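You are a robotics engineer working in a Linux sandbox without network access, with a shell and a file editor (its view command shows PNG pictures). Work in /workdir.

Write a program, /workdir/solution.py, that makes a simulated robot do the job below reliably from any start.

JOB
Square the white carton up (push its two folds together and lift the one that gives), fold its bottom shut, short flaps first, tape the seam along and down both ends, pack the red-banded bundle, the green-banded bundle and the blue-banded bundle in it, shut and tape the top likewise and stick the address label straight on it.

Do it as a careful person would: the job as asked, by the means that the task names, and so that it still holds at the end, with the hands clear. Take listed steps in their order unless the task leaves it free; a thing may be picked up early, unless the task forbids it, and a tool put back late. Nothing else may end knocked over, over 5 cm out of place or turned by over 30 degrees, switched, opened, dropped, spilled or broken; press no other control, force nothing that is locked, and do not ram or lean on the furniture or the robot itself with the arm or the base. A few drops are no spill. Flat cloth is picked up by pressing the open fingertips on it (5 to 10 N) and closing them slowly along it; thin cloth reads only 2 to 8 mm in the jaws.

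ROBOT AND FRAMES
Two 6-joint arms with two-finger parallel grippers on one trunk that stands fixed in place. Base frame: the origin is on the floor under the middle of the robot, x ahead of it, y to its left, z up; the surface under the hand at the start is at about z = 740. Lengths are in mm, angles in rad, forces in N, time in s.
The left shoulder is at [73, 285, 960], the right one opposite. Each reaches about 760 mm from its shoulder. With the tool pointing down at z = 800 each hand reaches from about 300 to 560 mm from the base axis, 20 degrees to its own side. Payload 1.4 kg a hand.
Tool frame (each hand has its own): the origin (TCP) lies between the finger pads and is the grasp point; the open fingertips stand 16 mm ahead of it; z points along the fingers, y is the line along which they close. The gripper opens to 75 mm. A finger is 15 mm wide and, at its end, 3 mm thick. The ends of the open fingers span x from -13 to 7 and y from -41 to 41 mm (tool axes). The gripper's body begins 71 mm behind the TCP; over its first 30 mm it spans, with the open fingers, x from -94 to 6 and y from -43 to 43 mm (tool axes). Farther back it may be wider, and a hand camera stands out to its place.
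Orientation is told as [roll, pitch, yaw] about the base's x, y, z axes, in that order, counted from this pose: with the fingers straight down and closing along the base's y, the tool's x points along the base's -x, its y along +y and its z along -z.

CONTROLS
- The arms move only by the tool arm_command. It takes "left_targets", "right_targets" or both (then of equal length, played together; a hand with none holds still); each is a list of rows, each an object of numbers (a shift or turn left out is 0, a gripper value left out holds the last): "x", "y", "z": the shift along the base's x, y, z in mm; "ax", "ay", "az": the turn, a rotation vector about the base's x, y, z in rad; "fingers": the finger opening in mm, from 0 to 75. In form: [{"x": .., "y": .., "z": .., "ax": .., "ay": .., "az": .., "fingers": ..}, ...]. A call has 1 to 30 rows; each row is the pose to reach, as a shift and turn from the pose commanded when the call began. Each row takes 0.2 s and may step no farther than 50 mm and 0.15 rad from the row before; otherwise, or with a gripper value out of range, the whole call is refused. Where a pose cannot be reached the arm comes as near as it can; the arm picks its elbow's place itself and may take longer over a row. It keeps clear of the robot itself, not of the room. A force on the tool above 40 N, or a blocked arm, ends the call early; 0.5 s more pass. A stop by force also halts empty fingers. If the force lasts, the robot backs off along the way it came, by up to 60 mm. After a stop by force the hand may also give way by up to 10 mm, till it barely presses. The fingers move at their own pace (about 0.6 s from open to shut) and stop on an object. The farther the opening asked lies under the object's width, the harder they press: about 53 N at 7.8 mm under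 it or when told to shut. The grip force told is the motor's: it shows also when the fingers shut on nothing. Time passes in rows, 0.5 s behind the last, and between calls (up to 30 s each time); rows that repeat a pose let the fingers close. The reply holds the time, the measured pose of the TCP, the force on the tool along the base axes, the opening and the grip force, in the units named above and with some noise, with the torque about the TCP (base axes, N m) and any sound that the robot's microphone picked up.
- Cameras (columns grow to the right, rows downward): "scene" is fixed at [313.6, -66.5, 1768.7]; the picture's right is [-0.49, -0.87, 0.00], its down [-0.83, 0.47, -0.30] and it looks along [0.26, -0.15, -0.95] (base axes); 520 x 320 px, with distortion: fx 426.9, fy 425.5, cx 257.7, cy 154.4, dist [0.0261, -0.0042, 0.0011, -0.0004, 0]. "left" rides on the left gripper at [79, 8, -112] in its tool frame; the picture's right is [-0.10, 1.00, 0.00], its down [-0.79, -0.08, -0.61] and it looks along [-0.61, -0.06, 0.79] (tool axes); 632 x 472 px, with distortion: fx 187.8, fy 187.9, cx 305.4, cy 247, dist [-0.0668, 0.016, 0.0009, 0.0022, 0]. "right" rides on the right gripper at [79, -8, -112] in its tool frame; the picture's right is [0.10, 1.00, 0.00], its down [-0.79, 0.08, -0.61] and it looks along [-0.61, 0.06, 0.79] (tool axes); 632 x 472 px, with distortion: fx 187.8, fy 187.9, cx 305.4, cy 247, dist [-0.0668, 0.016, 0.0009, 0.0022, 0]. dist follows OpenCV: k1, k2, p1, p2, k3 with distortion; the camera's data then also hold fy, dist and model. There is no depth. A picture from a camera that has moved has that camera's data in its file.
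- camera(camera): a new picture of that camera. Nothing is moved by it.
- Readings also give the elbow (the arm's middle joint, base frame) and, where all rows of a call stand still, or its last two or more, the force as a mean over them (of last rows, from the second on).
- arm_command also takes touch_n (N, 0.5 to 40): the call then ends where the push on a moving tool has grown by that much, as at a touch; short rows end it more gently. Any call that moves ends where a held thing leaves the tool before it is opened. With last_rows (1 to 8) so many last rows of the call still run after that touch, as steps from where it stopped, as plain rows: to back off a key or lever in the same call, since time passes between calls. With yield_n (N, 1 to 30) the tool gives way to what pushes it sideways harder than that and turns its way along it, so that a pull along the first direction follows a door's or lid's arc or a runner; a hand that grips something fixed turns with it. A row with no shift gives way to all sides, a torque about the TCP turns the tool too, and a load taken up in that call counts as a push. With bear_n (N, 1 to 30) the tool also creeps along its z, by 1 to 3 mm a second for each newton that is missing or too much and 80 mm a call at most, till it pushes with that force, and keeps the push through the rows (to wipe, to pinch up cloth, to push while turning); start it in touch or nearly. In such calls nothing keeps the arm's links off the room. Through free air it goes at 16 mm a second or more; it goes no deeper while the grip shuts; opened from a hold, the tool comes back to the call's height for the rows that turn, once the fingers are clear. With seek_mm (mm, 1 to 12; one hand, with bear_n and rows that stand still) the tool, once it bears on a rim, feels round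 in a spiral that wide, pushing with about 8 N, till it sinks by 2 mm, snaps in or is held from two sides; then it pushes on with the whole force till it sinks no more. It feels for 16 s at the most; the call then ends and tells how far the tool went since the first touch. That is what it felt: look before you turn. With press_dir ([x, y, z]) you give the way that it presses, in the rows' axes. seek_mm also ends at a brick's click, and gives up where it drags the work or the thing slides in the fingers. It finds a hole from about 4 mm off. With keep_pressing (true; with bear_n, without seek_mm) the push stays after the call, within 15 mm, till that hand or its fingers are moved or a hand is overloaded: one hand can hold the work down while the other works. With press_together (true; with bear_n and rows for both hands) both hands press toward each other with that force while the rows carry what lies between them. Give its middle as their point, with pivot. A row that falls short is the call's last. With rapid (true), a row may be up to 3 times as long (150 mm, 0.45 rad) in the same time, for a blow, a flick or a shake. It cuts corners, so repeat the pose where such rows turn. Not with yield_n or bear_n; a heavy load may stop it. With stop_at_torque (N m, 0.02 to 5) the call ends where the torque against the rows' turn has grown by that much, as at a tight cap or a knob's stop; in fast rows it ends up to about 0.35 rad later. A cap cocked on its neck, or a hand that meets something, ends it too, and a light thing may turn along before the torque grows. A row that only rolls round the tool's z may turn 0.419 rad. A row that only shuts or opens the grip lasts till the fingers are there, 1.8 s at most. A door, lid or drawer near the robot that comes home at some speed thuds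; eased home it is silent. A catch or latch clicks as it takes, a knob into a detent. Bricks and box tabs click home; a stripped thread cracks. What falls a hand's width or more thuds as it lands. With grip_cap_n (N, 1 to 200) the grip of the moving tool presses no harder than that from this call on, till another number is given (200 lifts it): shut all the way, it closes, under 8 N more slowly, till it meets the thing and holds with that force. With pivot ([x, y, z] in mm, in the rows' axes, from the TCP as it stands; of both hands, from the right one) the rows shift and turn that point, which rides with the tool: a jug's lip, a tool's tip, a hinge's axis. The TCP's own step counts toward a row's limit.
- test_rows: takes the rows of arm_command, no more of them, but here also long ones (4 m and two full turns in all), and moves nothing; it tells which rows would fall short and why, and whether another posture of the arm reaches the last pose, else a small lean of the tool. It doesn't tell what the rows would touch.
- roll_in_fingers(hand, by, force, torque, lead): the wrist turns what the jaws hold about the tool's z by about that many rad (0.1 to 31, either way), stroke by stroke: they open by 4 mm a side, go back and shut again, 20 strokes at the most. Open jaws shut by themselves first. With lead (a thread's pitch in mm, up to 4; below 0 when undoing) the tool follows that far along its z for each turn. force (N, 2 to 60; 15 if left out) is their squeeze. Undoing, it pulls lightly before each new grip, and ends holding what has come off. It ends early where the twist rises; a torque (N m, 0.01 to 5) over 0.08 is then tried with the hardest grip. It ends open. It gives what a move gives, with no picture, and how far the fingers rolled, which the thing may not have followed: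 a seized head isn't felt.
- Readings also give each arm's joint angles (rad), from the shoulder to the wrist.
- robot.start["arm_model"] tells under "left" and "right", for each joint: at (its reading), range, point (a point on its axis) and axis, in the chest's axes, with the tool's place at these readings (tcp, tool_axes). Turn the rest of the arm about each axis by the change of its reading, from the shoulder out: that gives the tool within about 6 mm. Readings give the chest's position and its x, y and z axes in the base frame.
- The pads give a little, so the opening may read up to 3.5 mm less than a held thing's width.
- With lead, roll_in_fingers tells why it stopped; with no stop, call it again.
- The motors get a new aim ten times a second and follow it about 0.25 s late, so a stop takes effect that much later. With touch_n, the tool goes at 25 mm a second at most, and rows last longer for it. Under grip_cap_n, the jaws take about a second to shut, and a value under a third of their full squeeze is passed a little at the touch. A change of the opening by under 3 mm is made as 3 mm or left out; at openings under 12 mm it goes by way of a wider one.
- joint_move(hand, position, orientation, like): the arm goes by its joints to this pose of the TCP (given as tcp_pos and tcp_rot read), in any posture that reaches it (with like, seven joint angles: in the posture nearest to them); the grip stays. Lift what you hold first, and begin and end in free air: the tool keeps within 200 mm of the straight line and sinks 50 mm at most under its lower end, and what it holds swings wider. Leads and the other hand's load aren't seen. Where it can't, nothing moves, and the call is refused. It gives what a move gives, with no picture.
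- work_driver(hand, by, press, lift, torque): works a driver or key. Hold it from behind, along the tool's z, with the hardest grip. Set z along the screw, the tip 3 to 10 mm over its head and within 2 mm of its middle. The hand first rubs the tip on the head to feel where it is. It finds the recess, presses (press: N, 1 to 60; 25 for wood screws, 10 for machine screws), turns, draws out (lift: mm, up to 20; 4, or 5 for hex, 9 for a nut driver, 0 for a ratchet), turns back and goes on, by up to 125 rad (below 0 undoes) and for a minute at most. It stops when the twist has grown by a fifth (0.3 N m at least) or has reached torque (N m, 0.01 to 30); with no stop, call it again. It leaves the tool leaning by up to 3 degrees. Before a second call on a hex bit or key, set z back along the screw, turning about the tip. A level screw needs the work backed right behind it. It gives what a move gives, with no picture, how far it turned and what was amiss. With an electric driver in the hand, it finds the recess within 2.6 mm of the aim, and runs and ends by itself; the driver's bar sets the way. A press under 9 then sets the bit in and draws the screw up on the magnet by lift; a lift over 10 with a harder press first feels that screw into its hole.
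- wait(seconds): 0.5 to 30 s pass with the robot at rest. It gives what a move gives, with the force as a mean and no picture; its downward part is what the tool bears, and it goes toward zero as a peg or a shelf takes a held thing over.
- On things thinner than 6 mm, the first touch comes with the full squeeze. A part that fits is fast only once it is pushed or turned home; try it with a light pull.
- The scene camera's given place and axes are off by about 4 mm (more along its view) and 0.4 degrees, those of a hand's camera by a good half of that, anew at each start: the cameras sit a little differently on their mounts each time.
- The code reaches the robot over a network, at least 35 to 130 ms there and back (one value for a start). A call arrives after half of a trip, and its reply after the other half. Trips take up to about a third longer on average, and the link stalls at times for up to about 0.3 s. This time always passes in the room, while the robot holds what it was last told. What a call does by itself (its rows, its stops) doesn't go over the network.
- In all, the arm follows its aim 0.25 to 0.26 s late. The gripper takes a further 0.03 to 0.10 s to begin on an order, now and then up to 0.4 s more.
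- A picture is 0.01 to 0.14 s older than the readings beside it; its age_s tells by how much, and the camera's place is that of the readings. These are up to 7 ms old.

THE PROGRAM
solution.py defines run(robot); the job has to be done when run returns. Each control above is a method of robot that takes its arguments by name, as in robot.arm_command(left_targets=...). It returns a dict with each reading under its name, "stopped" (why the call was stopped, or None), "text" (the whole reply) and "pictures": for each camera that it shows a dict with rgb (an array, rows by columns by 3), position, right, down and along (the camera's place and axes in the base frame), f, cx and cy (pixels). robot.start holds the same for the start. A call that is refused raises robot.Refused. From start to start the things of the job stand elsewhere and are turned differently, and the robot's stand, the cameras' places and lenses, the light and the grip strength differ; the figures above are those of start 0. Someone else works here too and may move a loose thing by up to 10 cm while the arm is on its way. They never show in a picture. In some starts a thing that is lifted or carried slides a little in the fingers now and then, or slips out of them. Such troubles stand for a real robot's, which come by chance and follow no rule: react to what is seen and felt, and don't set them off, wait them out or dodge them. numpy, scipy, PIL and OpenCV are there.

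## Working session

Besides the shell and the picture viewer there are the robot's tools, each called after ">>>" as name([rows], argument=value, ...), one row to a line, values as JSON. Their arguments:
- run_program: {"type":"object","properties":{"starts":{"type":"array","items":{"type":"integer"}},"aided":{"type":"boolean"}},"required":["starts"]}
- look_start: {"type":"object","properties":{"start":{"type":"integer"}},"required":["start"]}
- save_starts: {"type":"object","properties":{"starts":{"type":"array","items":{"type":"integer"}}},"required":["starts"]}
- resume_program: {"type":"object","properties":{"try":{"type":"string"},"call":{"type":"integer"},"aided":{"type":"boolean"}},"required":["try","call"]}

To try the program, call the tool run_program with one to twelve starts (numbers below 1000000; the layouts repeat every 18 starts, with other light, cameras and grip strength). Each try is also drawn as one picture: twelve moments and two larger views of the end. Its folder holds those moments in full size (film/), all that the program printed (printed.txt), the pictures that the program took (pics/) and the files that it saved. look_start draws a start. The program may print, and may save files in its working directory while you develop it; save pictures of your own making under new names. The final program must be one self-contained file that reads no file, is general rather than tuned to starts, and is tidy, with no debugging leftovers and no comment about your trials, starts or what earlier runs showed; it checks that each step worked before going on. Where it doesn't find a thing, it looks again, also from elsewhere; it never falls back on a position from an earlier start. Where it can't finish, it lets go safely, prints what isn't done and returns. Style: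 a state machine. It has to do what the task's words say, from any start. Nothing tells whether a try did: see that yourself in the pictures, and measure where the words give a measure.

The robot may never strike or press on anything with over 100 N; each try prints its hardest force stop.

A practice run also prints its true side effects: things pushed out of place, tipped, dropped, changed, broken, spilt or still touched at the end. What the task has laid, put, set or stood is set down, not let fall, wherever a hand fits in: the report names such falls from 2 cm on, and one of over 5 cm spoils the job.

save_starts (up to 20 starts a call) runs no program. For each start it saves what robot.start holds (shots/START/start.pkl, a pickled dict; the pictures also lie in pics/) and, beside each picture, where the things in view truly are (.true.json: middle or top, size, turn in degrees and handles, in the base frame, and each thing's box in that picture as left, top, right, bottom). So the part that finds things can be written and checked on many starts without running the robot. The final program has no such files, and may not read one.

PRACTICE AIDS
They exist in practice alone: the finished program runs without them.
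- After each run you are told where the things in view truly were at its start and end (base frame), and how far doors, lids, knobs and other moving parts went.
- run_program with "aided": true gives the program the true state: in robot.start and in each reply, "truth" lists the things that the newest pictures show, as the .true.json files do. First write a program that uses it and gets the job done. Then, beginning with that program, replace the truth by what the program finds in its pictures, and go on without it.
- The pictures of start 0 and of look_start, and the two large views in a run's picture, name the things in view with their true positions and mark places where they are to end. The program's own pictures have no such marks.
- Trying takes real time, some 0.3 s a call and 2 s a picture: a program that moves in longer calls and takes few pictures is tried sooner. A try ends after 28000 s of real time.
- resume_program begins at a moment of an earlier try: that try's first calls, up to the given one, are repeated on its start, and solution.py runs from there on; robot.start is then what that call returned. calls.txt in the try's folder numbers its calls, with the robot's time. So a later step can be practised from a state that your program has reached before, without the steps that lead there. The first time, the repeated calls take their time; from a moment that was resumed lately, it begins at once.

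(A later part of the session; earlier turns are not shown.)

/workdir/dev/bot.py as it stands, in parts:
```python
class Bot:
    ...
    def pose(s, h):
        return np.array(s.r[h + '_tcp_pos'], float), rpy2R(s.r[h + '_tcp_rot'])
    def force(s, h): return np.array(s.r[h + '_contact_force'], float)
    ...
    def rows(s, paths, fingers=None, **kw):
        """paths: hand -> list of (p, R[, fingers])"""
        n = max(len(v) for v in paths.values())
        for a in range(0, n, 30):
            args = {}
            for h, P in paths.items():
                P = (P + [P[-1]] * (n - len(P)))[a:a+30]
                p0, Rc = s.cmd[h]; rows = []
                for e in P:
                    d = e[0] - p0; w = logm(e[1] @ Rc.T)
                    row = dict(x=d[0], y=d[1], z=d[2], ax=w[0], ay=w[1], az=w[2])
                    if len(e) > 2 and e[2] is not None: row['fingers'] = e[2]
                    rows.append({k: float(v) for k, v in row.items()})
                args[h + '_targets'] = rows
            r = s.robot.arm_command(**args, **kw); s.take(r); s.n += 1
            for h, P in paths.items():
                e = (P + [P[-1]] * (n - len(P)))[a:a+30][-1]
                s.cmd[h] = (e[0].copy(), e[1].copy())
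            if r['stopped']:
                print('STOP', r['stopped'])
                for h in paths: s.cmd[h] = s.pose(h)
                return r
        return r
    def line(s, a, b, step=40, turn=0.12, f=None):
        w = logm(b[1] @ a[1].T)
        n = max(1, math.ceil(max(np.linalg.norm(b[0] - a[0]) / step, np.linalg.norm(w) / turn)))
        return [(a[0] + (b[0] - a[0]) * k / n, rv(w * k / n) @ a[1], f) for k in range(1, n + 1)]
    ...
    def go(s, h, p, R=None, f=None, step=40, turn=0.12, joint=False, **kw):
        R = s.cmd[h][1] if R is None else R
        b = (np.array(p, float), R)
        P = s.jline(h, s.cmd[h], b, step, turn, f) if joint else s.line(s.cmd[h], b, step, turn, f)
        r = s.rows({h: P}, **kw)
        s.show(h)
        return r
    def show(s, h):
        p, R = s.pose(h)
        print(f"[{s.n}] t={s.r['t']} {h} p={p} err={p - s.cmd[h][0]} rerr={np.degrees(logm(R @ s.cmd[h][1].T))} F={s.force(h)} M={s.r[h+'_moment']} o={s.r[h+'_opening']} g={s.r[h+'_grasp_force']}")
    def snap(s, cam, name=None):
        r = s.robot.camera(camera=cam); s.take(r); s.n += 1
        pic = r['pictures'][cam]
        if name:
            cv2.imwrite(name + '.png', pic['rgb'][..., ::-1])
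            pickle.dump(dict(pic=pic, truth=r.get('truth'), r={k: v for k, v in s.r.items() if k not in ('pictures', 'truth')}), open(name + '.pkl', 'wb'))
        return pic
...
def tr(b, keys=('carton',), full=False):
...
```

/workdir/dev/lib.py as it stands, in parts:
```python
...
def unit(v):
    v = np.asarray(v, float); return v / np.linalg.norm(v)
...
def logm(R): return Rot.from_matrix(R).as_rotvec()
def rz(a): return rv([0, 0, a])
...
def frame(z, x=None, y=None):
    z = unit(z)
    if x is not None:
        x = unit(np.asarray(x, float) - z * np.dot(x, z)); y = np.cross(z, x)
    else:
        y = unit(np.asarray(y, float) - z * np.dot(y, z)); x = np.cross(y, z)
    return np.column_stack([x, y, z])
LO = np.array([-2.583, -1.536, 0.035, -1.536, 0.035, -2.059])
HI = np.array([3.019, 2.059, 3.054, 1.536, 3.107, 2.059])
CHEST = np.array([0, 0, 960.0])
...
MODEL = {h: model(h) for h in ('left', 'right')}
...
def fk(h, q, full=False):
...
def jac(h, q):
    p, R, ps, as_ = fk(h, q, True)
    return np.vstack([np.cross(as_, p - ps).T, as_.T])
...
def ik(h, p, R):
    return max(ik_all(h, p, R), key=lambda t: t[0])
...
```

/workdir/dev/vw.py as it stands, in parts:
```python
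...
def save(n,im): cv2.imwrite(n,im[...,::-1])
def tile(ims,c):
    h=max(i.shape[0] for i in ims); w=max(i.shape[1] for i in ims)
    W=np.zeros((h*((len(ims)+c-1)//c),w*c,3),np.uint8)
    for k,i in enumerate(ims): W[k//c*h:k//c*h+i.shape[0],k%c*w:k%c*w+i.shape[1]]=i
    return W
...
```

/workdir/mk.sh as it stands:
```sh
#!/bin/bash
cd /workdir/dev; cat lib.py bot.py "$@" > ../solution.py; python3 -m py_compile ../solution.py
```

View /workdir/runs/007_start1/film.png

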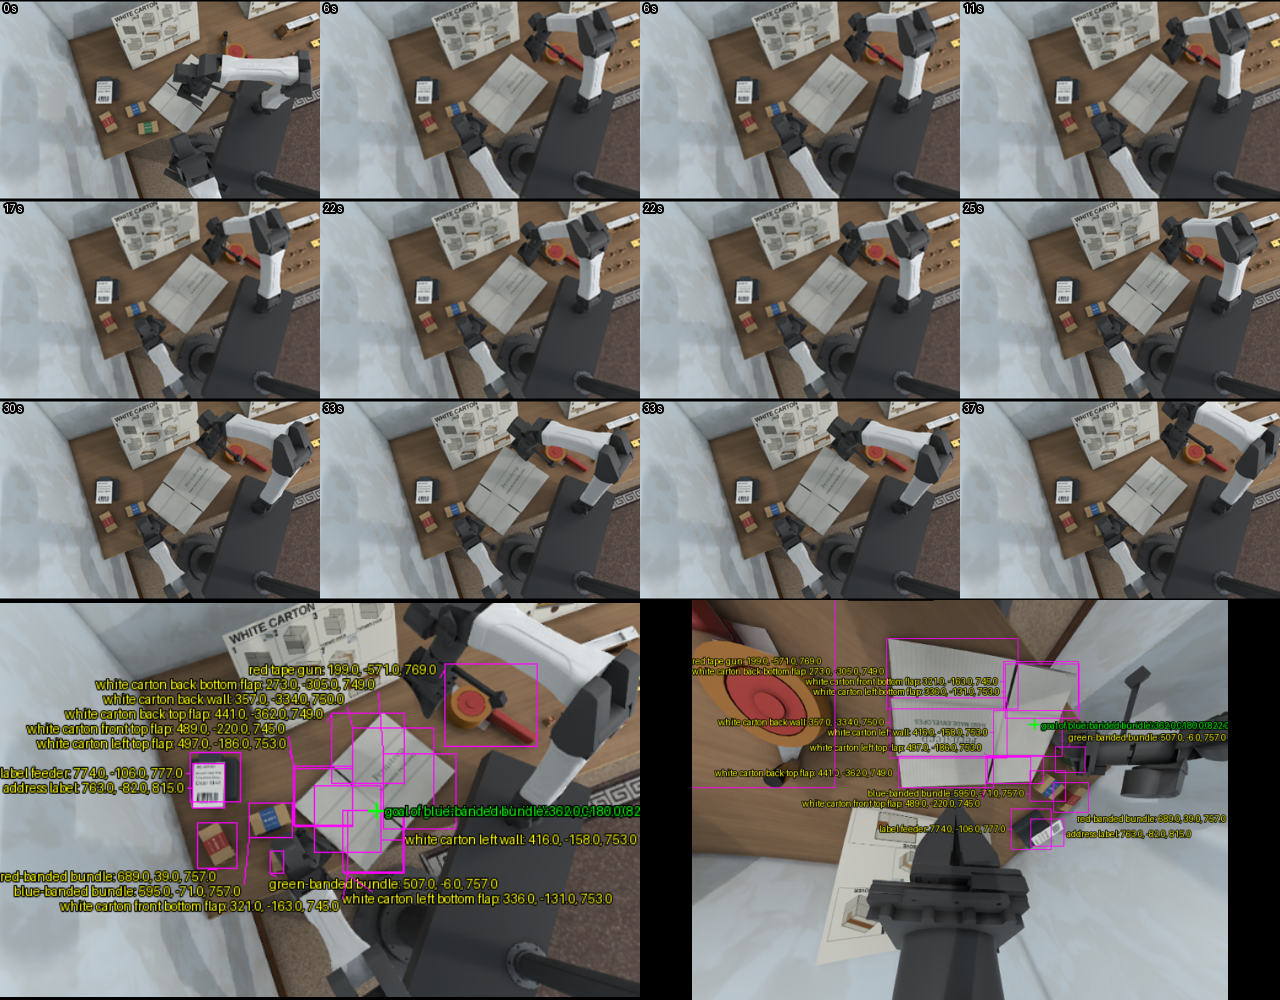

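```bash
cd /workdir && python3 - <<'E'
s=open('dev/bot.py').read()
s=s.replace("""    def show(s, h):
""","""    def push(s, h, p, R, F, at=(0, 0, 16), f=None, **kw):
        pc, Rc = loaded(h, p, R, F, at)
        r = s.rows({h: s.line(s.cmd[h], (pc, Rc), kw.pop('step', 20), 0.1, f)}, **kw)
        pm, Rm = s.pose(h)
        print(f"[{s.n}] t={s.r['t']} {h} p={pm} off={pm - p} roff={np.degrees(logm(Rm @ R.T))} F={s.force(h)} want={-np.asarray(F)} o={s.r[h+'_opening']}")
        return r
    def show(s, h):
""")
s=s.replace("""            if r['stopped']:
                print""","""            s.log.append(dict(cmd={h: s.cmd[h] for h in s.cmd}, r={k: v for k, v in r.items() if k != 'pictures'}, moved=list(paths)))
            pickle.dump(s.log, open('log.pkl', 'wb'))
            if r['stopped']:
                print""")
s+='''
KP = np.array([80, 80, 80, 10, 10, 10.0])
def loaded(h, p, R, F, at=(0, 0, 16), M=(0, 0, 0)):
    m, q = ik(h, p, R)
    W = np.r_[F, np.cross(R @ np.asarray(at, float), F) + M]
    return fk(h, q + jac(h, q).T @ W / 1000 / KP)
'''
open('dev/bot.py','w').write(s)
E
cat > dev/e5.py <<'E'
def run(robot):
    b = Bot(robot)
    lw=b.truth['white carton left wall']; bw=b.truth['white carton back wall']
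    u=unit((np.array(lw['pivot'])-bw['pivot'])*[1,1,0]); w=np.cross(u,Z)
    RF=np.array(bw['pivot'])*[1,1,0]+Z*740; LF=RF+u*370
    print(u,w,RF,LF)
    t=0.5
    RR=frame(-Z*math.cos(t)+u*math.sin(t),y=u)
    t=0.7
    RL=frame(-Z*math.cos(t)-u*math.sin(t)+w*0.2,x=-w)
    print(ik('right',RF-u*20+Z*20,RR),ik('left',LF+u*20+Z*20,RL))
    tipR=RR@[0,0,16]; tipL=RL@[0,0,16]
    b.go('right',RF-u*15+Z*90-tipR,RR,f=0,joint=True)
    b.go('left',LF+u*15+Z*70-tipL,RL,f=0,joint=True)
    b.go('right',RF-u*15+Z*20-tipR); b.go('left',LF+u*15+Z*20-tipL)
    b.push('right',RF-u*15-tipR,RR,-Z*4); b.push('left',LF+u*15-tipL,RL,-Z*4)
    b.snap('right','a2'); b.snap('left','a3')
    b.push('right',RF-tipR,RR,-Z*2+u*4); b.push('left',LF-tipL,RL,-Z*2-u*4); tr(b)
    for F in (8,12,16,20,24,28,32):
        b.push('left',LF-tipL,RL,-Z*2-u*F);b.push('right',RF-tipR,RR,-Z*1+u*F);  tr(b)
        if F in (8,24): b.snap('right',f'r{F}');b.snap('left',f'l{F}')
        if b.r['stopped']: break
E
./mk.sh e5.py
```

```text
(no output)
```

>>> run_program(starts=[17], aided=true)

```text
start 17: the program crashed; ended at 3 s after 1 calls; force stops 0; side effects: none; picture: runs/008_start17/film.png
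truly, at the start (base frame, mm): red-banded bundle middle [671.0, -99.0, 757.0], turned 14.0 degrees; white carton inside top [348.0, -271.0, 818.0], turned -117.0 degrees; green-banded bundle middle [536.0, -51.0, 757.0], turned 14.0 degrees; blue-banded bundle middle [632.0, -246.0, 757.0], turned -13.0 degrees; address label middle [773.0, -175.0, 815.0], turned -120.0 degrees; white carton left bottom flap middle [329.0, -221.0, 748.0], turned to 0.0 degrees (shut 90.0, open 0.0); white carton front bottom flap middle [309.0, -251.0, 742.0], turned to 0.0 degrees (shut 90.0, open 0.0); white carton left wall middle [404.0, -260.0, 748.0], turned to 2.0 degrees (shut 90.0, open 0.0); white carton back bottom flap middle [240.0, -384.0, 751.0], turned to 0.0 degrees (shut 90.0, open 0.0); white carton back wall middle [319.0, -425.0, 751.0], turned to 178.0 degrees (shut 90.0, open 0.0); white carton left top flap middle [480.0, -299.0, 748.0], turned to 0.0 degrees (shut 90.0, open 0.0); white carton front top flap middle [467.0, -332.0, 742.0], turned to 0.0 degrees (shut 90.0, open 0.0); white carton back top flap middle [398.0, -466.0, 751.0], turned to 0.0 degrees (shut 90.0, open 0.0)
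truly, at the end (base frame, mm): red-banded bundle middle [671.0, -99.0, 757.0], turned 14.0 degrees; white carton inside top [348.0, -271.0, 818.0], turned -117.0 degrees; green-banded bundle middle [536.0, -51.0, 757.0], turned 14.0 degrees; blue-banded bundle middle [632.0, -246.0, 757.0], turned -13.0 degrees; address label middle [773.0, -175.0, 815.0], turned -120.0 degrees; white carton right wall middle [303.0, -456.0, 744.0], turned to 2.0 degrees (shut 90.0, open 0.0); red tape gun middle [238.0, -651.0, 769.0], turned -44.0 degrees; white carton right top flap middle [378.0, -495.0, 744.0], turned to -0.0 degrees (shut 90.0, open 0.0); white carton back wall middle [319.0, -425.0, 751.0], turned to 178.0 degrees (shut 90.0, open 0.0); white carton right bottom flap middle [228.0, -417.0, 744.0], turned to -0.0 degrees (shut 90.0, open 0.0); white carton back top flap middle [398.0, -466.0, 751.0], turned to 0.0 degrees (shut 90.0, open 0.0); white carton back bottom flap middle [240.0, -384.0, 751.0], turned to 0.0 degrees (shut 90.0, open 0.0); white carton left bottom flap middle [329.0, -221.0, 748.0], turned to 0.0 degrees (shut 90.0, open 0.0); white carton front top flap middle [467.0, -332.0, 742.0], turned to 0.0 degrees (shut 90.0, open 0.0); white carton front bottom flap middle [309.0, -251.0, 742.0], turned to 0.0 degrees (shut 90.0, open 0.0); white carton left wall middle [404.0, -260.0, 748.0], turned to 2.0 degrees (shut 90.0, open 0.0)
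truly, parts that move: white carton left bottom flap turns from 90 (shut) to 0 (open) degrees: 0 at the start, 0 to 0 on the way, 0 at the end; white carton front bottom flap turns from 90 (shut) to 0 (open) degrees: 0 at the start, 0 to 0 on the way, 0 at the end; white carton left wall turns from 90 (shut) to 0 (open) degrees: 2 at the start, 2 to 2 on the way, 2 at the end; white carton back bottom flap turns from 90 (shut) to 0 (open) degrees: 0 at the start, 0 to 0 on the way, 0 at the end; white carton back wall turns from 90 (shut) to 0 (open) degrees: 178 at the start, 178 to 178 on the way, 178 at the end; white carton left top flap turns from 90 (shut) to 0 (open) degrees: 0 at the start, 0 to 0 on the way, 0 at the end; white carton front top flap turns from 90 (shut) to 0 (open) degrees: 0 at the start, 0 to 0 on the way, 0 at the end; white carton back top flap turns from 90 (shut) to 0 (open) degrees: 0 at the start, 0 to 0 on the way, 0 at the end
[0.46 0.89 0.  ] [ 0.89 -0.46  0.  ] [ 269. -522.  740.] [ 439.17 -193.45  740.  ]
(np.float64(0.6254302732611383), array([-1.02,  0.83,  1.68,  0.91,  1.15, -0.6 ])) (np.float64(-0.3829463345258158), None)
[1] t=2.5 right p=[ 258.5 -542.1  845.4] err=[-0.07  0.03  1.36] rerr=[-0.23  0.31  0.17] F=[-0.9  2.5  1.4] M=[0.03, 0.09, -0.02] o=0.0 g=38.6
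Traceback (most recent call last):
  File "solution.py", line 217, in run
    b.go('left',LF+u*15+Z*70-tipL,RL,f=0,joint=True)
    ~~~~^^^^^^^^^^^^^^^^^^^^^^^^^^^^^^^^^^^^^^^^^^^^
  File "solution.py", line 139, in go
    P = s.jline(h, s.cmd[h], b, step, turn, f) if joint else s.line(s.cmd[h], b, step, turn, f)
        ~~~~~~~^^^^^^^^^^^^^^^^^^^^^^^^^^^^^^^
  File "solution.py", line 129, in jline
    if m < 0: raise RuntimeError(f'unreachable {h} {b[0]} {m} {qb}')
              ^^^^^^^^^^^^^^^^^^^^^^^^^^^^^^^^^^^^^^^^^^^^^^^^^^^^^^
RuntimeError: unreachable left [ 447.93 -169.72  822.  ] -0.37962777807132225 None
```

```bash
cd /workdir && cat > pr.sh <<'E'
#!/bin/bash
# print the output of the newest run(s)
d=$(ls -d /workdir/runs/* | tail -${2:-1} | head -1); echo $d; cut -c1-${1:-200} $d/printed.txt
E
chmod +x pr.sh; ./pr.sh
```

```text
/workdir/runs/008_start17
[0.46 0.89 0.  ] [ 0.89 -0.46  0.  ] [ 269. -522.  740.] [ 439.17 -193.45  740.  ]
(np.float64(0.6254302732611383), array([-1.02,  0.83,  1.68,  0.91,  1.15, -0.6 ])) (np.float64(-0.3829463345258158), None)
[1] t=2.5 right p=[ 258.5 -542.1  845.4] err=[-0.07  0.03  1.36] rerr=[-0.23  0.31  0.17] F=[-0.9  2.5  1.4] M=[0.03, 0.09, -0.02] o=0.0 g=38.6
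Traceback (most recent call last):
  File "solution.py", line 217, in run
    b.go('left',LF+u*15+Z*70-tipL,RL,f=0,joint=True)
    ~~~~^^^^^^^^^^^^^^^^^^^^^^^^^^^^^^^^^^^^^^^^^^^^
  File "solution.py", line 139, in go
    P = s.jline(h, s.cmd[h], b, step, turn, f) if joint else s.line(s.cmd[h], b, step, turn, f)
        ~~~~~~~^^^^^^^^^^^^^^^^^^^^^^^^^^^^^^^
  File "solution.py", line 129, in jline
    if m < 0: raise RuntimeError(f'unreachable {h} {b[0]} {m} {qb}')
              ^^^^^^^^^^^^^^^^^^^^^^^^^^^^^^^^^^^^^^^^^^^^^^^^^^^^^^
RuntimeError: unreachable left [ 447.93 -169.72  822.  ] -0.37962777807132225 None
```

```bash
cd /workdir && cat >> dev/lib.py <<'E'
def rots(a, t):
    """rotation matrices about the unit axis a for an array of angles"""
    K = np.array([[0, -a[2], a[1]], [a[2], 0, -a[0]], [-a[1], a[0], 0]], float)
    t = np.asarray(t, float)[..., None, None]
    return np.eye(3) + np.sin(t) * K + (1 - np.cos(t)) * (K @ K)
def ikv(h, p, R):
    s = 1 if h == 'left' else -1
    d = p - R @ np.array([44.0, 0, 166.3]) - (np.array([60, 300*s, 0]) + CHEST)
    th = np.arctan2(d[..., 1], d[..., 0])
    Rb = rots([0, 0, 1], -th) @ R
    z = Rb[..., 2]
    q4 = np.arccos(np.clip(-s * z[..., 1], -1, 1))
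    phi = np.arctan2(z[..., 0], z[..., 2])
    M = rots([-s, 0, 0], -q4) @ rots([0, 1, 0], -phi) @ Rb @ MODEL[h][3].T
    q5 = np.arctan2(M[..., 0, 2], M[..., 0, 0])
    r = np.hypot(d[..., 0], d[..., 1]) - 20 - 74 * np.sin(phi); zz = d[..., 2] - 74 * np.cos(phi)
    L1, L2 = 264.0, math.hypot(245, 60); off = math.atan2(60, 245)
    c = (r*r + zz*zz - L1*L1 - L2*L2) / (2*L1*L2)
    e = np.arccos(np.clip(c, -1, 1))
    q1 = np.arctan2(r, zz) - np.arctan2(L2*np.sin(e), L1 + L2*np.cos(e))
    q2 = e + off
    q3 = (phi - q1 - q2 + math.pi) % (2*math.pi) - math.pi
    q = np.stack([-s * th, q1, q2, q3, q4, q5], -1)
    m = np.minimum(np.minimum((q - LO).min(-1), (HI - q).min(-1)), e - 0.2 - 3 * np.maximum(c - 1, 0))
    return m, q
def hand_points(o):
    pts = []
    for sg in (1, -1):
        for z, x0, x1, th in ((16, -8, 6, 3), (-10, -28, 7, 8), (-35, -50, 8, 20), (-56, -94, 9, 28), (-71, -94, 9, 28)):
            for x in np.linspace(x0, x1, 2 if z > -20 else 4):
                pts += [[x, sg * o / 2, z], [x, sg * (o / 2 + th), z]]
    for x in (-94, -44, 6):
        for y in (-43, 0, 43): pts += [[x, y, -75], [x, y, -95]]
    for z in (-125, -160, -195):
        pts += [[-44 + 32 * math.cos(a), 32 * math.sin(a), z] for a in np.arange(8) * math.pi / 4]
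    pts += [[84 + x, y, -118 + z] for x in (-17, 17) for y in (-22, 22) for z in (-15, 15)] + [[x, 0, -122] for x in (10, 40)]
    return np.array(pts, float)
def box_dist(P, c, R, half):
    d = np.abs((P - c) @ R) - half
    return np.linalg.norm(np.maximum(d, 0), axis=-1) + np.minimum(d.max(-1), 0)
GRID = Rot.random(60000, random_state=1).as_matrix()
E
cat > /tmp/t.py <<'E'
exec(open('/workdir/dev/lib.py').read())
u=np.array([.29,.957,0]); w=np.cross(u,Z); RF=np.array([328,-452,740.]); LF=RF+370*u
G=GRID
p=LF-G@[0,0,16]; m,q=ikv('left',p,G)
P=p[:,None]+hand_points(0)@G.transpose(0,2,1)
cl=box_dist(P,np.array([497,-15,757]),rz(np.radians(33)),np.array([49,27.5,17])).min(1)
low=P[:,hand_points(0)[:,2]<-30,2].min(1)-740
ok=(m>0.1)&(cl>10)&(low>15)&(np.abs(G[:,:,0]@u)<0.2)
sc=-(G[:,:,2]@u)
for i in np.argsort(-np.where(ok,sc,-9))[:5]: print(sc[i],m[i],cl[i],low[i],G[i].T@np.array([u,w,Z]).T,q[i])
E
python3 /tmp/t.py
```

```text
0.53863951789592 1.14260137566153 15.771738908091786 18.847817610843208 [[ 0.1  -0.81 -0.57]
 [ 0.84  0.38 -0.4 ]
 [-0.54  0.44 -0.72]] [ 0.69  0.92  1.63 -0.11  1.24  0.24]
0.5286035439896313 1.1525049365913116 11.928666050274332 18.40489825655436 [[-0.08 -0.84 -0.53]
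 [ 0.84  0.22 -0.49]
 [-0.53  0.49 -0.69]] [ 0.68  0.91  1.69 -0.21  1.26  0.43]
0.49204129469432645 1.1543166801462215 18.987192401015054 21.21571713517028 [[ 0.1  -0.81 -0.58]
 [ 0.86  0.36 -0.35]
 [-0.49  0.47 -0.74]] [ 0.71  0.9   1.63 -0.1   1.3   0.24]
0.4889706828532383 1.0836394642025395 11.306773802831936 26.718374546880113 [[-0.08 -0.91 -0.42]
 [ 0.87  0.14 -0.47]
 [-0.49  0.4  -0.78]] [0.68 0.95 1.52 0.05 1.26 0.45]
0.4837794575700835 1.0937115779278492 18.103912704056473 28.062037572263762 [[ 0.12 -0.84 -0.52]
 [ 0.87  0.35 -0.36]
 [-0.48  0.41 -0.77]] [0.7  0.93 1.53 0.04 1.29 0.23]
```

```bash
cd /workdir && cat > dev/e5.py <<'E'
def run(robot):
    b = Bot(robot)
    lw=b.truth['white carton left wall']; bw=b.truth['white carton back wall']
    u=unit((np.array(lw['pivot'])-bw['pivot'])*[1,1,0]); w=np.cross(u,Z)
    RF=np.array(bw['pivot'])*[1,1,0]+Z*740; LF=RF+u*370
    t=0.5
    RR=frame(-Z*math.cos(t)+u*math.sin(t),y=u)
    RL=frame(-Z*0.76-u*0.49+w*0.42,x=-w)
    tipR=RR@[0,0,16]; tipL=RL@[0,0,16]
    b.go('left',LF+u*10+Z*70-tipL,RL,f=0,joint=True)
    b.go('left',LF+u*10+Z*20-tipL)
    b.push('left',LF+u*10-tipL,RL,-Z*2)
    b.push('left',LF-u*25-tipL,RL,-Z*2-u*2,step=10); tr(b)
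    bw=b.truth['white carton back wall'];RF=np.array(bw['pivot'])*[1,1,0]+Z*740; LF=RF+u*370
    b.go('right',RF-u*15+Z*90-tipR,RR,f=0,joint=True)
    b.go('right',RF-u*15+Z*20-tipR)
    b.push('right',RF-u*15-tipR,RR,-Z*3)
    b.snap('right','a2'); b.snap('left','a3')
    b.push('right',RF-tipR,RR,-Z*2+u*4); b.push('left',LF-tipL,RL,-Z*2-u*4); tr(b)
    for F in (8,12,16,20,24,28,32):
        b.push('left',LF-tipL,RL,-Z*2-u*F);b.push('right',RF-tipR,RR,-Z*1+u*F);  tr(b)
        if F in (8,24): b.snap('right',f'r{F}');b.snap('left',f'l{F}')
        if b.r['stopped']: break
E
./mk.sh e5.py
```

```text
(no output)
```

>>> run_program(starts=[1], aided=true)

```text
start 1: the program ran to its end; ended at 27 s after 29 calls; force stops 1, the hardest at 40 N; side effects: order carton is still touched; order carton left is still touched; order carton right is still touched; picture: runs/009_start1/film.png
truly, at the start (base frame, mm): red-banded bundle middle [689.0, 39.0, 757.0], turned 144.0 degrees; white carton inside top [359.0, -190.0, 818.0], turned -107.0 degrees; green-banded bundle middle [497.0, -15.0, 757.0], turned 33.0 degrees; blue-banded bundle middle [592.0, -75.0, 757.0], turned -135.0 degrees; address label middle [763.0, -82.0, 815.0], turned -155.0 degrees; white carton left bottom flap middle [331.0, -145.0, 748.0], turned to 0.0 degrees (shut 90.0, open 0.0); white carton front bottom flap middle [317.0, -177.0, 742.0], turned to 0.0 degrees (shut 90.0, open 0.0); white carton left wall middle [412.0, -169.0, 748.0], turned to 2.0 degrees (shut 90.0, open 0.0); white carton back bottom flap middle [274.0, -321.0, 751.0], turned to 0.0 degrees (shut 90.0, open 0.0); white carton back wall middle [359.0, -346.0, 751.0], turned to 178.0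 degrees (shut 90.0, open 0.0); white carton left top flap middle [494.0, -193.0, 748.0], turned to 0.0 degrees (shut 90.0, open 0.0); white carton front top flap middle [487.0, -228.0, 742.0], turned to 0.0 degrees (shut 90.0, open 0.0); white carton back top flap middle [444.0, -372.0, 751.0], turned to 0.0 degrees (shut 90.0, open 0.0); red tape gun middle [199.0, -571.0, 769.0], turned -15.0 degrees; carton leaflet middle [647.0, -493.0, 873.0], turned -129.0 degrees
truly, at the end (base frame, mm): white carton middle [410.0, -206.0, 744.0], turned -109.0 degrees; red-banded bundle middle [689.0, 39.0, 757.0], turned 144.0 degrees; white carton inside top [369.0, -191.0, 821.0], turned -109.0 degrees; green-banded bundle middle [497.0, -15.0, 757.0], turned 33.0 degrees; blue-banded bundle middle [592.0, -75.0, 757.0], turned -135.0 degrees; address label middle [763.0, -82.0, 815.0], turned -155.0 degrees; white carton right wall middle [349.0, -381.0, 747.0], turned to 2.0 degrees (shut 90.0, open 0.0); white carton left wall middle [422.0, -173.0, 750.0], turned to 2.0 degrees (shut 90.0, open 0.0); white carton left bottom flap middle [342.0, -145.0, 751.0], turned to 0.0 degrees (shut 90.0, open 0.0); white carton back wall middle [360.0, -348.0, 754.0], turned to 178.0 degrees (shut 90.0, open 0.0); white carton right bottom flap middle [269.0, -353.0, 748.0], turned to -0.0 degrees (shut 90.0, open 0.0); white carton left top flap middle [502.0, -202.0, 749.0], turned to 0.0 degrees (shut 90.0, open 0.0); white carton front bottom flap middle [327.0, -177.0, 745.0], turned to 0.0 degrees (shut 90.0, open 0.0); white carton back top flap middle [444.0, -377.0, 753.0], turned to 0.0 degrees (shut 90.0, open 0.0); white carton back bottom flap middle [277.0,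 -318.0, 755.0], turned to 0.0 degrees (shut 90.0, open 0.0); red tape gun middle [199.0, -571.0, 769.0], turned -15.0 degrees
truly, parts that move: white carton left bottom flap turns from 90 (shut) to 0 (open) degrees: 0 at the start, 0 to 0 on the way, 0 at the end; white carton front bottom flap turns from 90 (shut) to 0 (open) degrees: 0 at the start, 0 to 0 on the way, 0 at the end; white carton left wall turns from 90 (shut) to 0 (open) degrees: 2 at the start, 2 to 2 on the way, 2 at the end; white carton back bottom flap turns from 90 (shut) to 0 (open) degrees: 0 at the start, 0 to 0 on the way, 0 at the end; white carton back wall turns from 90 (shut) to 0 (open) degrees: 178 at the start, 178 to 178 on the way, 178 at the end; white carton left top flap turns from 90 (shut) to 0 (open) degrees: 0 at the start, 0 to 0 on the way, 0 at the end; white carton front top flap turns from 90 (shut) to 0 (open) degrees: 0 at the start, 0 to 0 on the way, 0 at the end; white carton back top flap turns from 90 (shut) to 0 (open) degrees: 0 at the start, 0 to 0 on the way, 0 at the end
t=17.9 left p=[ 430.1 -103.6  767.7] off=[ 2.45 -7.6  15.5 ] roff=[-2.02 -0.89 -0.68] F=[ 5.5 15.5  6.5] want=[ 4.58 15.33  2.  ] o=0.0
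[19] t=18.7 right p=[ 323.8 -455.6  758. ] off=[-0.01 11.75  3.96] roff=[ 2.97 -0.06 -0.41] F=[ -4.7 -13.3   1.9] want=[ -4.58 -15.33   1.  ] o=0.0
    TRUTH BW=178@[325, -454, 749] Bb=0 Bt=0 C:[406, -208, 742] yaw -108.0 tilt 0 Fb=0 I:[364, -194, 818] yaw -108.0 tilt None LW=2@[394, -245, 749] Lb=0 Lt=0 RW=2@[372, -312, 743] Rb=-0
[20] t=19.8 left p=[ 429.9 -105.4  768.9] off=[ 2.25 -9.4  16.7 ] roff=[-2.4  -1.05 -0.94] F=[ 3.8 19.9  5.6] want=[ 5.72 19.16  2.  ] o=0.0
[21] t=20.7 right p=[ 324.3 -455.5  758.2] off=[ 0.49 11.85  4.16] roff=[ 3.02  0.11 -0.3 ] F=[ -8.2 -14.1   0.7] want=[ -5.72 -19.16   1.  ] o=0.0
    TRUTH BW=178@[325, -455, 749] Bb=0 Bt=0 C:[406, -208, 742] yaw -108.0 tilt 0 Fb=0 I:[364, -194, 819] yaw -108.0 tilt None LW=2@[394, -246, 749] Lb=0 Lt=0 RW=2@[372, -313, 744] Rb=-0
[22] t=21.7 left p=[ 429.1 -107.7  769.7] off=[  1.45 -11.7   17.5 ] roff=[-2.78 -1.32 -1.15] F=[ 7.9 21.8  4.7] want=[ 6.87 23.    2.  ] o=0.0
[23] t=22.5 right p=[ 324.9 -454.5  758.3] off=[ 1.09 12.85  4.26] roff=[ 3.28 -0.03 -0.3 ] F=[ -7.9 -19.8   1.8] want=[ -6.87 -23.     1.  ] o=0.0
    TRUTH BW=178@[325, -455, 749] Bb=0 Bt=0 C:[406, -208, 742] yaw -108.0 tilt 0 Fb=0 I:[364, -194, 818] yaw -108.0 tilt None LW=2@[394, -246, 749] Lb=0 Lt=0 RW=2@[372, -313, 743] Rb=-0
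[26] t=23.9 left p=[ 429.  -108.8  769.6] off=[  1.35 -12.8   17.4 ] roff=[-3.06 -1.52 -1.66] F=[ 6.3 24.3  6.8] want=[ 8.01 26.83  2.  ] o=0.0
[27] t=24.7 right p=[ 324.3 -452.7  758.2] off=[ 0.49 14.65  4.16] roff=[ 3.61  0.05 -0.31] F=[ -9.  -22.6   2. ] want=[ -8.01 -26.83   1.  ] o=0.0
    TRUTH BW=178@[325, -455, 749] Bb=0 Bt=0 C:[406, -209, 742] yaw -108.0 tilt 0 Fb=0 I:[364, -195, 818] yaw -108.0 tilt None LW=2@[394, -247, 749] Lb=0 Lt=0 RW=2@[372, -313, 743] Rb=-0
STOP stopped in row 2 (left hand): the arm was blocked (hand on something outside); the commanded pose is now the measured one
[28] t=26.2 left p=[ 434.1 -103.6  767.8] off=[ 6.45 -7.6  15.6 ] roff=[-0.18 -3.44 -0.88] F=[-0.6  3.   1. ] want=[ 9.16 30.66  2.  ] o=0.0
[29] t=27.1 right p=[ 323.7 -456.7  761.9] off=[-0.11 10.65  7.86] roff=[ 2.94  1.38 -0.84] F=[-3.8  1.4  0.2] want=[ -9.16 -30.66   1.  ] o=0.0
    TRUTH BW=178@[324, -452, 752] Bb=0 Bt=0 C:[410, -206, 744] yaw -109.0 tilt 1 Fb=0 I:[369, -192, 821] yaw -109.0 tilt None LW=2@[397, -244, 751] Lb=0 Lt=0 RW=2@[374, -310, 746] Rb=-0
```

```bash
cd /workdir && ./pr.sh 170
```

```text
/workdir/runs/009_start1
[1] t=2.5 left p=[430.8 -80.7 828.6] err=[-1.71 -2.28  6.4 ] rerr=[-0.06 -0.18 -0.1 ] F=[ 3.2 -2.1 -1.1] M=[0.01, 0.04, -0.07] o=0.0 g=44.5
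[2] t=3.5 left p=[434.  -80.2 775.3] err=[ 1.49 -1.78  3.1 ] rerr=[-0.   -0.06  0.09] F=[-5.   2.3  2.1] M=[0.04, 0.04, 0.05] o=0.0 g=44.9
[3] t=4.5 left p=[430.8 -77.8 762.2] off=[-1.71  0.62 10.  ] roff=[ 0.03  0.74 -0.2 ] F=[-3.7  4.   6.7] want=[0. 0. 2.] o=0.0
STOP stopped in row 5 (left hand): the force on the tool passed its limit at 40 N (the readings are from after the stop); the commanded pose is now the measured one
[4] t=6.2 left p=[429.9 -91.9 767.2] off=[ 7.4  20.06 15.  ] roff=[0.28 1.65 0.74] F=[ 0.4 -0.5 -0.6] want=[0.57 1.92 2.  ] o=0.0
    TRUTH BW=178@[326, -460, 749] Bb=0 Bt=0 Fb=0 Ft=0 I:[357, -198, 818] yaw -107.0 tilt None LW=2@[388, -249, 749] Lb=0 Lt=0
[5] t=8.6 right p=[ 321.2 -482.   845.9] err=[ 1.69 -0.28  1.86] rerr=[-0.25 -0.04 -0.11] F=[-1.5  0.6  0.4] M=[-0.04, 0.02, 0.01] o=0.0 g=41.3
[6] t=9.6 right p=[ 320.5 -483.4  775.1] err=[ 0.99 -1.68  1.06] rerr=[-0.55 -0.25  0.01] F=[ 0.3 -0.9  1. ] M=[0.04, 0.05, 0.01] o=0.0 g=41.2
[7] t=10.6 right p=[ 320.7 -486.9  756.7] off=[ 1.19 -5.18  2.66] roff=[-1.08 -0.63  0.23] F=[ 2.  -1.   5.1] want=[0. 0. 3.] o=0.0
[10] t=11.8 right p=[ 323.  -455.2  757.8] off=[-0.81 12.15  3.76] roff=[ 2.65  0.05 -0.07] F=[ 0.6 -0.8 -0.6] want=[-1.14 -3.83  2.  ] o=0.0
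[11] t=12.8 left p=[430.8 -96.1 764.6] off=[ 3.15 -0.1  12.4 ] roff=[-0.54  0.01  0.29] F=[0.9 5.9 7.5] want=[1.14 3.83 2.  ] o=0.0
    TRUTH BW=178@[324, -451, 749] Bb=0 Bt=0 C:[405, -204, 742] yaw -108.0 tilt 0 Fb=0 I:[362, -190, 818] yaw -108.0 tilt None LW=2@[392, -242, 749] Lb=0 Lt=0 RW=2@[371, -
[12] t=13.9 left p=[430.8 -98.4 765.9] off=[ 3.15 -2.4  13.7 ] roff=[-1.03 -0.19 -0.07] F=[0.4 9.2 5.8] want=[2.29 7.67 2.  ] o=0.0
[13] t=14.9 right p=[ 322.1 -456.1  757.9] off=[-1.71 11.25  3.86] roff=[ 2.73  0.13 -0.41] F=[ 1.9 -8.3 -0.5] want=[-2.29 -7.67  1.  ] o=0.0
    TRUTH BW=178@[324, -452, 749] Bb=0 Bt=0 C:[405, -205, 742] yaw -108.0 tilt 0 Fb=0 I:[363, -192, 818] yaw -108.0 tilt None LW=2@[393, -243, 749] Lb=0 Lt=0 RW=2@[371, -
[16] t=16.1 left p=[ 430.3 -100.8  766.5] off=[ 2.65 -4.8  14.3 ] roff=[-1.41 -0.29 -0.33] F=[ 0.7 15.   6.5] want=[ 3.43 11.5   2.  ] o=0.0
[17] t=16.9 right p=[ 322.8 -455.9  757.8] off=[-1.01 11.45  3.76] roff=[ 2.86 -0.03 -0.3 ] F=[ -2.1 -11.8  -0.8] want=[ -3.43 -11.5    1.  ] o=0.0
    TRUTH BW=178@[324, -453, 749] Bb=0 Bt=0 C:[406, -206, 742] yaw -108.0 tilt 0 Fb=0 I:[363, -192, 818] yaw -108.0 tilt None LW=2@[393, -244, 749] Lb=0 Lt=0 RW=2@[371, -
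[18] t=17.9 left p=[ 430.1 -103.6  767.7] off=[ 2.45 -7.6  15.5 ] roff=[-2.02 -0.89 -0.68] F=[ 5.5 15.5  6.5] want=[ 4.58 15.33  2.  ] o=0.0
[19] t=18.7 right p=[ 323.8 -455.6  758. ] off=[-0.01 11.75  3.96] roff=[ 2.97 -0.06 -0.41] F=[ -4.7 -13.3   1.9] want=[ -4.58 -15.33   1.  ] o=0.0
    TRUTH BW=178@[325, -454, 749] Bb=0 Bt=0 C:[406, -208, 742] yaw -108.0 tilt 0 Fb=0 I:[364, -194, 818] yaw -108.0 tilt None LW=2@[394, -245, 749] Lb=0 Lt=0 RW=2@[372, -
[20] t=19.8 left p=[ 429.9 -105.4  768.9] off=[ 2.25 -9.4  16.7 ] roff=[-2.4  -1.05 -0.94] F=[ 3.8 19.9  5.6] want=[ 5.72 19.16  2.  ] o=0.0
[21] t=20.7 right p=[ 324.3 -455.5  758.2] off=[ 0.49 11.85  4.16] roff=[ 3.02  0.11 -0.3 ] F=[ -8.2 -14.1   0.7] want=[ -5.72 -19.16   1.  ] o=0.0
    TRUTH BW=178@[325, -455, 749] Bb=0 Bt=0 C:[406, -208, 742] yaw -108.0 tilt 0 Fb=0 I:[364, -194, 819] yaw -108.0 tilt None LW=2@[394, -246, 749] Lb=0 Lt=0 RW=2@[372, -
[22] t=21.7 left p=[ 429.1 -107.7  769.7] off=[  1.45 -11.7   17.5 ] roff=[-2.78 -1.32 -1.15] F=[ 7.9 21.8  4.7] want=[ 6.87 23.    2.  ] o=0.0
[23] t=22.5 right p=[ 324.9 -454.5  758.3] off=[ 1.09 12.85  4.26] roff=[ 3.28 -0.03 -0.3 ] F=[ -7.9 -19.8   1.8] want=[ -6.87 -23.     1.  ] o=0.0
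    TRUTH BW=178@[325, -455, 749] Bb=0 Bt=0 C:[406, -208, 742] yaw -108.0 tilt 0 Fb=0 I:[364, -194, 818] yaw -108.0 tilt None LW=2@[394, -246, 749] Lb=0 Lt=0 RW=2@[372, -
[26] t=23.9 left p=[ 429.  -108.8  769.6] off=[  1.35 -12.8   17.4 ] roff=[-3.06 -1.52 -1.66] F=[ 6.3 24.3  6.8] want=[ 8.01 26.83  2.  ] o=0.0
[27] t=24.7 right p=[ 324.3 -452.7  758.2] off=[ 0.49 14.65  4.16] roff=[ 3.61  0.05 -0.31] F=[ -9.  -22.6   2. ] want=[ -8.01 -26.83   1.  ] o=0.0
    TRUTH BW=178@[325, -455, 749] Bb=0 Bt=0 C:[406, -209, 742] yaw -108.0 tilt 0 Fb=0 I:[364, -195, 818] yaw -108.0 tilt None LW=2@[394, -247, 749] Lb=0 Lt=0 RW=2@[372, -
STOP stopped in row 2 (left hand): the arm was blocked (hand on something outside); the commanded pose is now the measured one
[28] t=26.2 left p=[ 434.1 -103.6  767.8] off=[ 6.45 -7.6  15.6 ] roff=[-0.18 -3.44 -0.88] F=[-0.6  3.   1. ] want=[ 9.16 30.66  2.  ] o=0.0
[29] t=27.1 right p=[ 323.7 -456.7  761.9] off=[-0.11 10.65  7.86] roff=[ 2.94  1.38 -0.84] F=[-3.8  1.4  0.2] want=[ -9.16 -30.66   1.  ] o=0.0
    TRUTH BW=178@[324, -452, 752] Bb=0 Bt=0 C:[410, -206, 744] yaw -109.0 tilt 1 Fb=0 I:[369, -192, 821] yaw -109.0 tilt None LW=2@[397, -244, 751] Lb=0 Lt=0 RW=2@[374, -
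```

```bash
cd /workdir && cat > show.py <<'E'
import sys,glob,os; sys.path.insert(0,'/workdir/dev')
from vw import *
# usage: show.py run|- names... [-c x0,y0,x1,y1] [-s scale] [-n cols]
a=sys.argv[1:]; opt={'-c':None,'-s':'1','-n':'2','-o':'a'}
for k in opt:
    if k in a: i=a.index(k); opt[k]=a[i+1]; del a[i:i+2]
d=sorted(glob.glob('/workdir/runs/*'))[-1] if a[0]=='-' else sorted(glob.glob(f'/workdir/runs/{a[0]}*'))[-1]
ims=[]
for n in a[1:]:
  fs=sorted(glob.glob(f'{d}/{n}.png')) or sorted(glob.glob(f'{d}/pics/{n}*.png'))
  for f in fs:
    im=cv2.imread(f)[...,::-1]
    hand=im.shape[:2]==(472,632)
    if opt['-c']: x0,y0,x1,y1=map(int,opt['-c'].split(',')); im=im[y0:y1,x0:x1]
    if hand: im=im[::-1,::-1]
    s=float(opt['-s']); im=cv2.resize(im,None,fx=s,fy=s,interpolation=cv2.INTER_CUBIC if s>1 else cv2.INTER_AREA).copy()
    cv2.putText(im,os.path.basename(f)[:-4],(3,14),0,0.5,(255,255,0),1)
    ims.append(im)
save(f'/workdir/v/{opt["-o"]}.png',tile(ims,int(opt['-n'])))
E
python3 show.py - a2 a3 r24 l24 -c 190,130,430,290 -s 2.5
```

```text
(no output)
```

View /workdir/v/a.png

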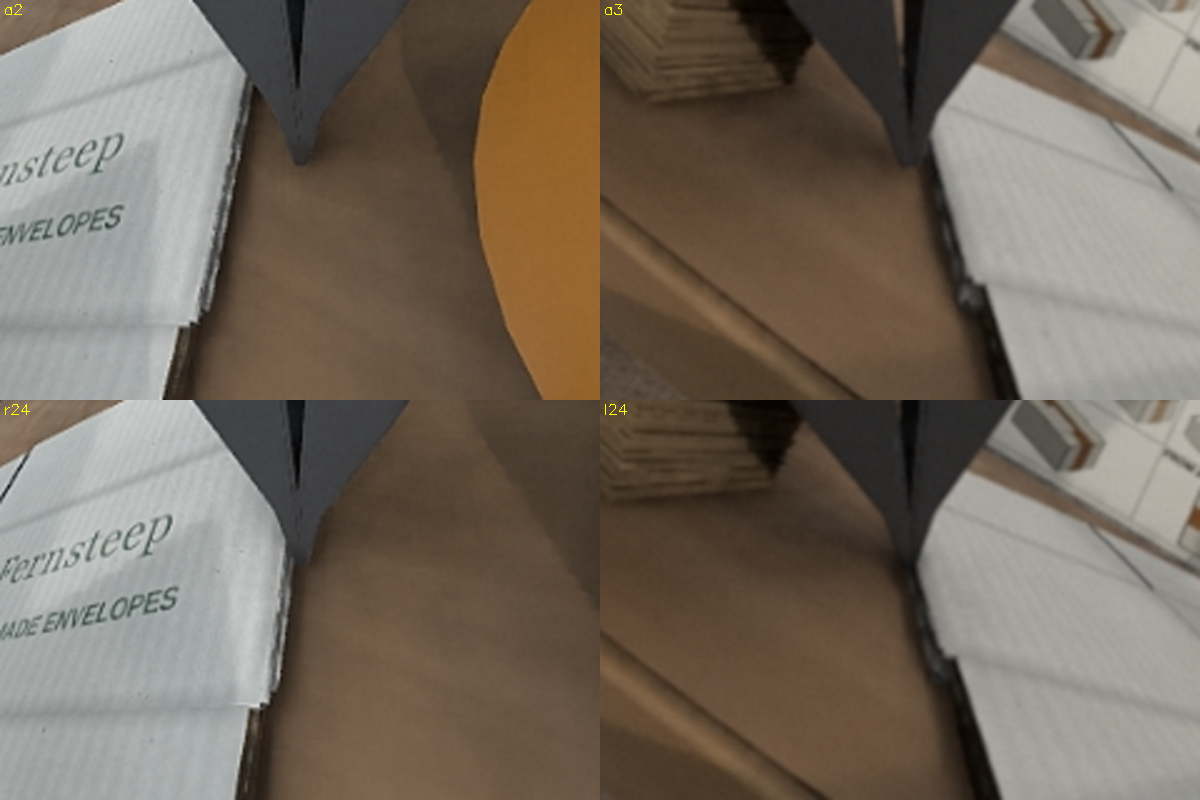

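```bash
cd /workdir && cat > dev/e5.py <<'E'
def run(robot):
    b = Bot(robot)
    lw=b.truth['white carton left wall']; bw=b.truth['white carton back wall']
    u=unit((np.array(lw['pivot'])-bw['pivot'])*[1,1,0]); w=np.cross(u,Z)
    RF=np.array(bw['pivot'])*[1,1,0]+Z*740; LF=RF+u*370
    t=0.5
    RR=frame(-Z*math.cos(t)+u*math.sin(t),y=u)
    RL=frame(-Z*0.76-u*0.49+w*0.3,x=-w)
    tipR=RR@[0,0,16]; tipL=RL@[0,0,16]
    b.go('left',LF+u*10+Z*70-tipL,RL,f=0,joint=True)
    b.go('left',LF+u*10+Z*20-tipL)
    b.go('left',LF+u*10+Z*2-tipL)
    b.go('right',RF-u*25+Z*90-tipR,RR,f=0,joint=True)
    b.go('right',RF-u*25+Z*20-tipR)
    b.go('right',RF-u*25+Z*0-tipR)
    b.push('right',RF-u*5+Z*3-tipR,RR,u*2); b.push('left',LF+u*5+Z*6-tipL,RL,-u*2); tr(b)
    for F in (8,16,22):
        b.push('left',LF+u*5+Z*6-tipL,RL,-u*F);b.push('right',RF-u*5+Z*3-tipR,RR,u*F);  tr(b)
    for z in (8,13,18,25,35,50):
        b.push('right',RF-u*5+Z*z-tipR,RR,u*22);  tr(b)
        if b.truth['white carton back wall']['now']<170: break
    b.snap('right','r');b.snap('left','l')
E
./mk.sh e5.py
```

```text
(no output)
```

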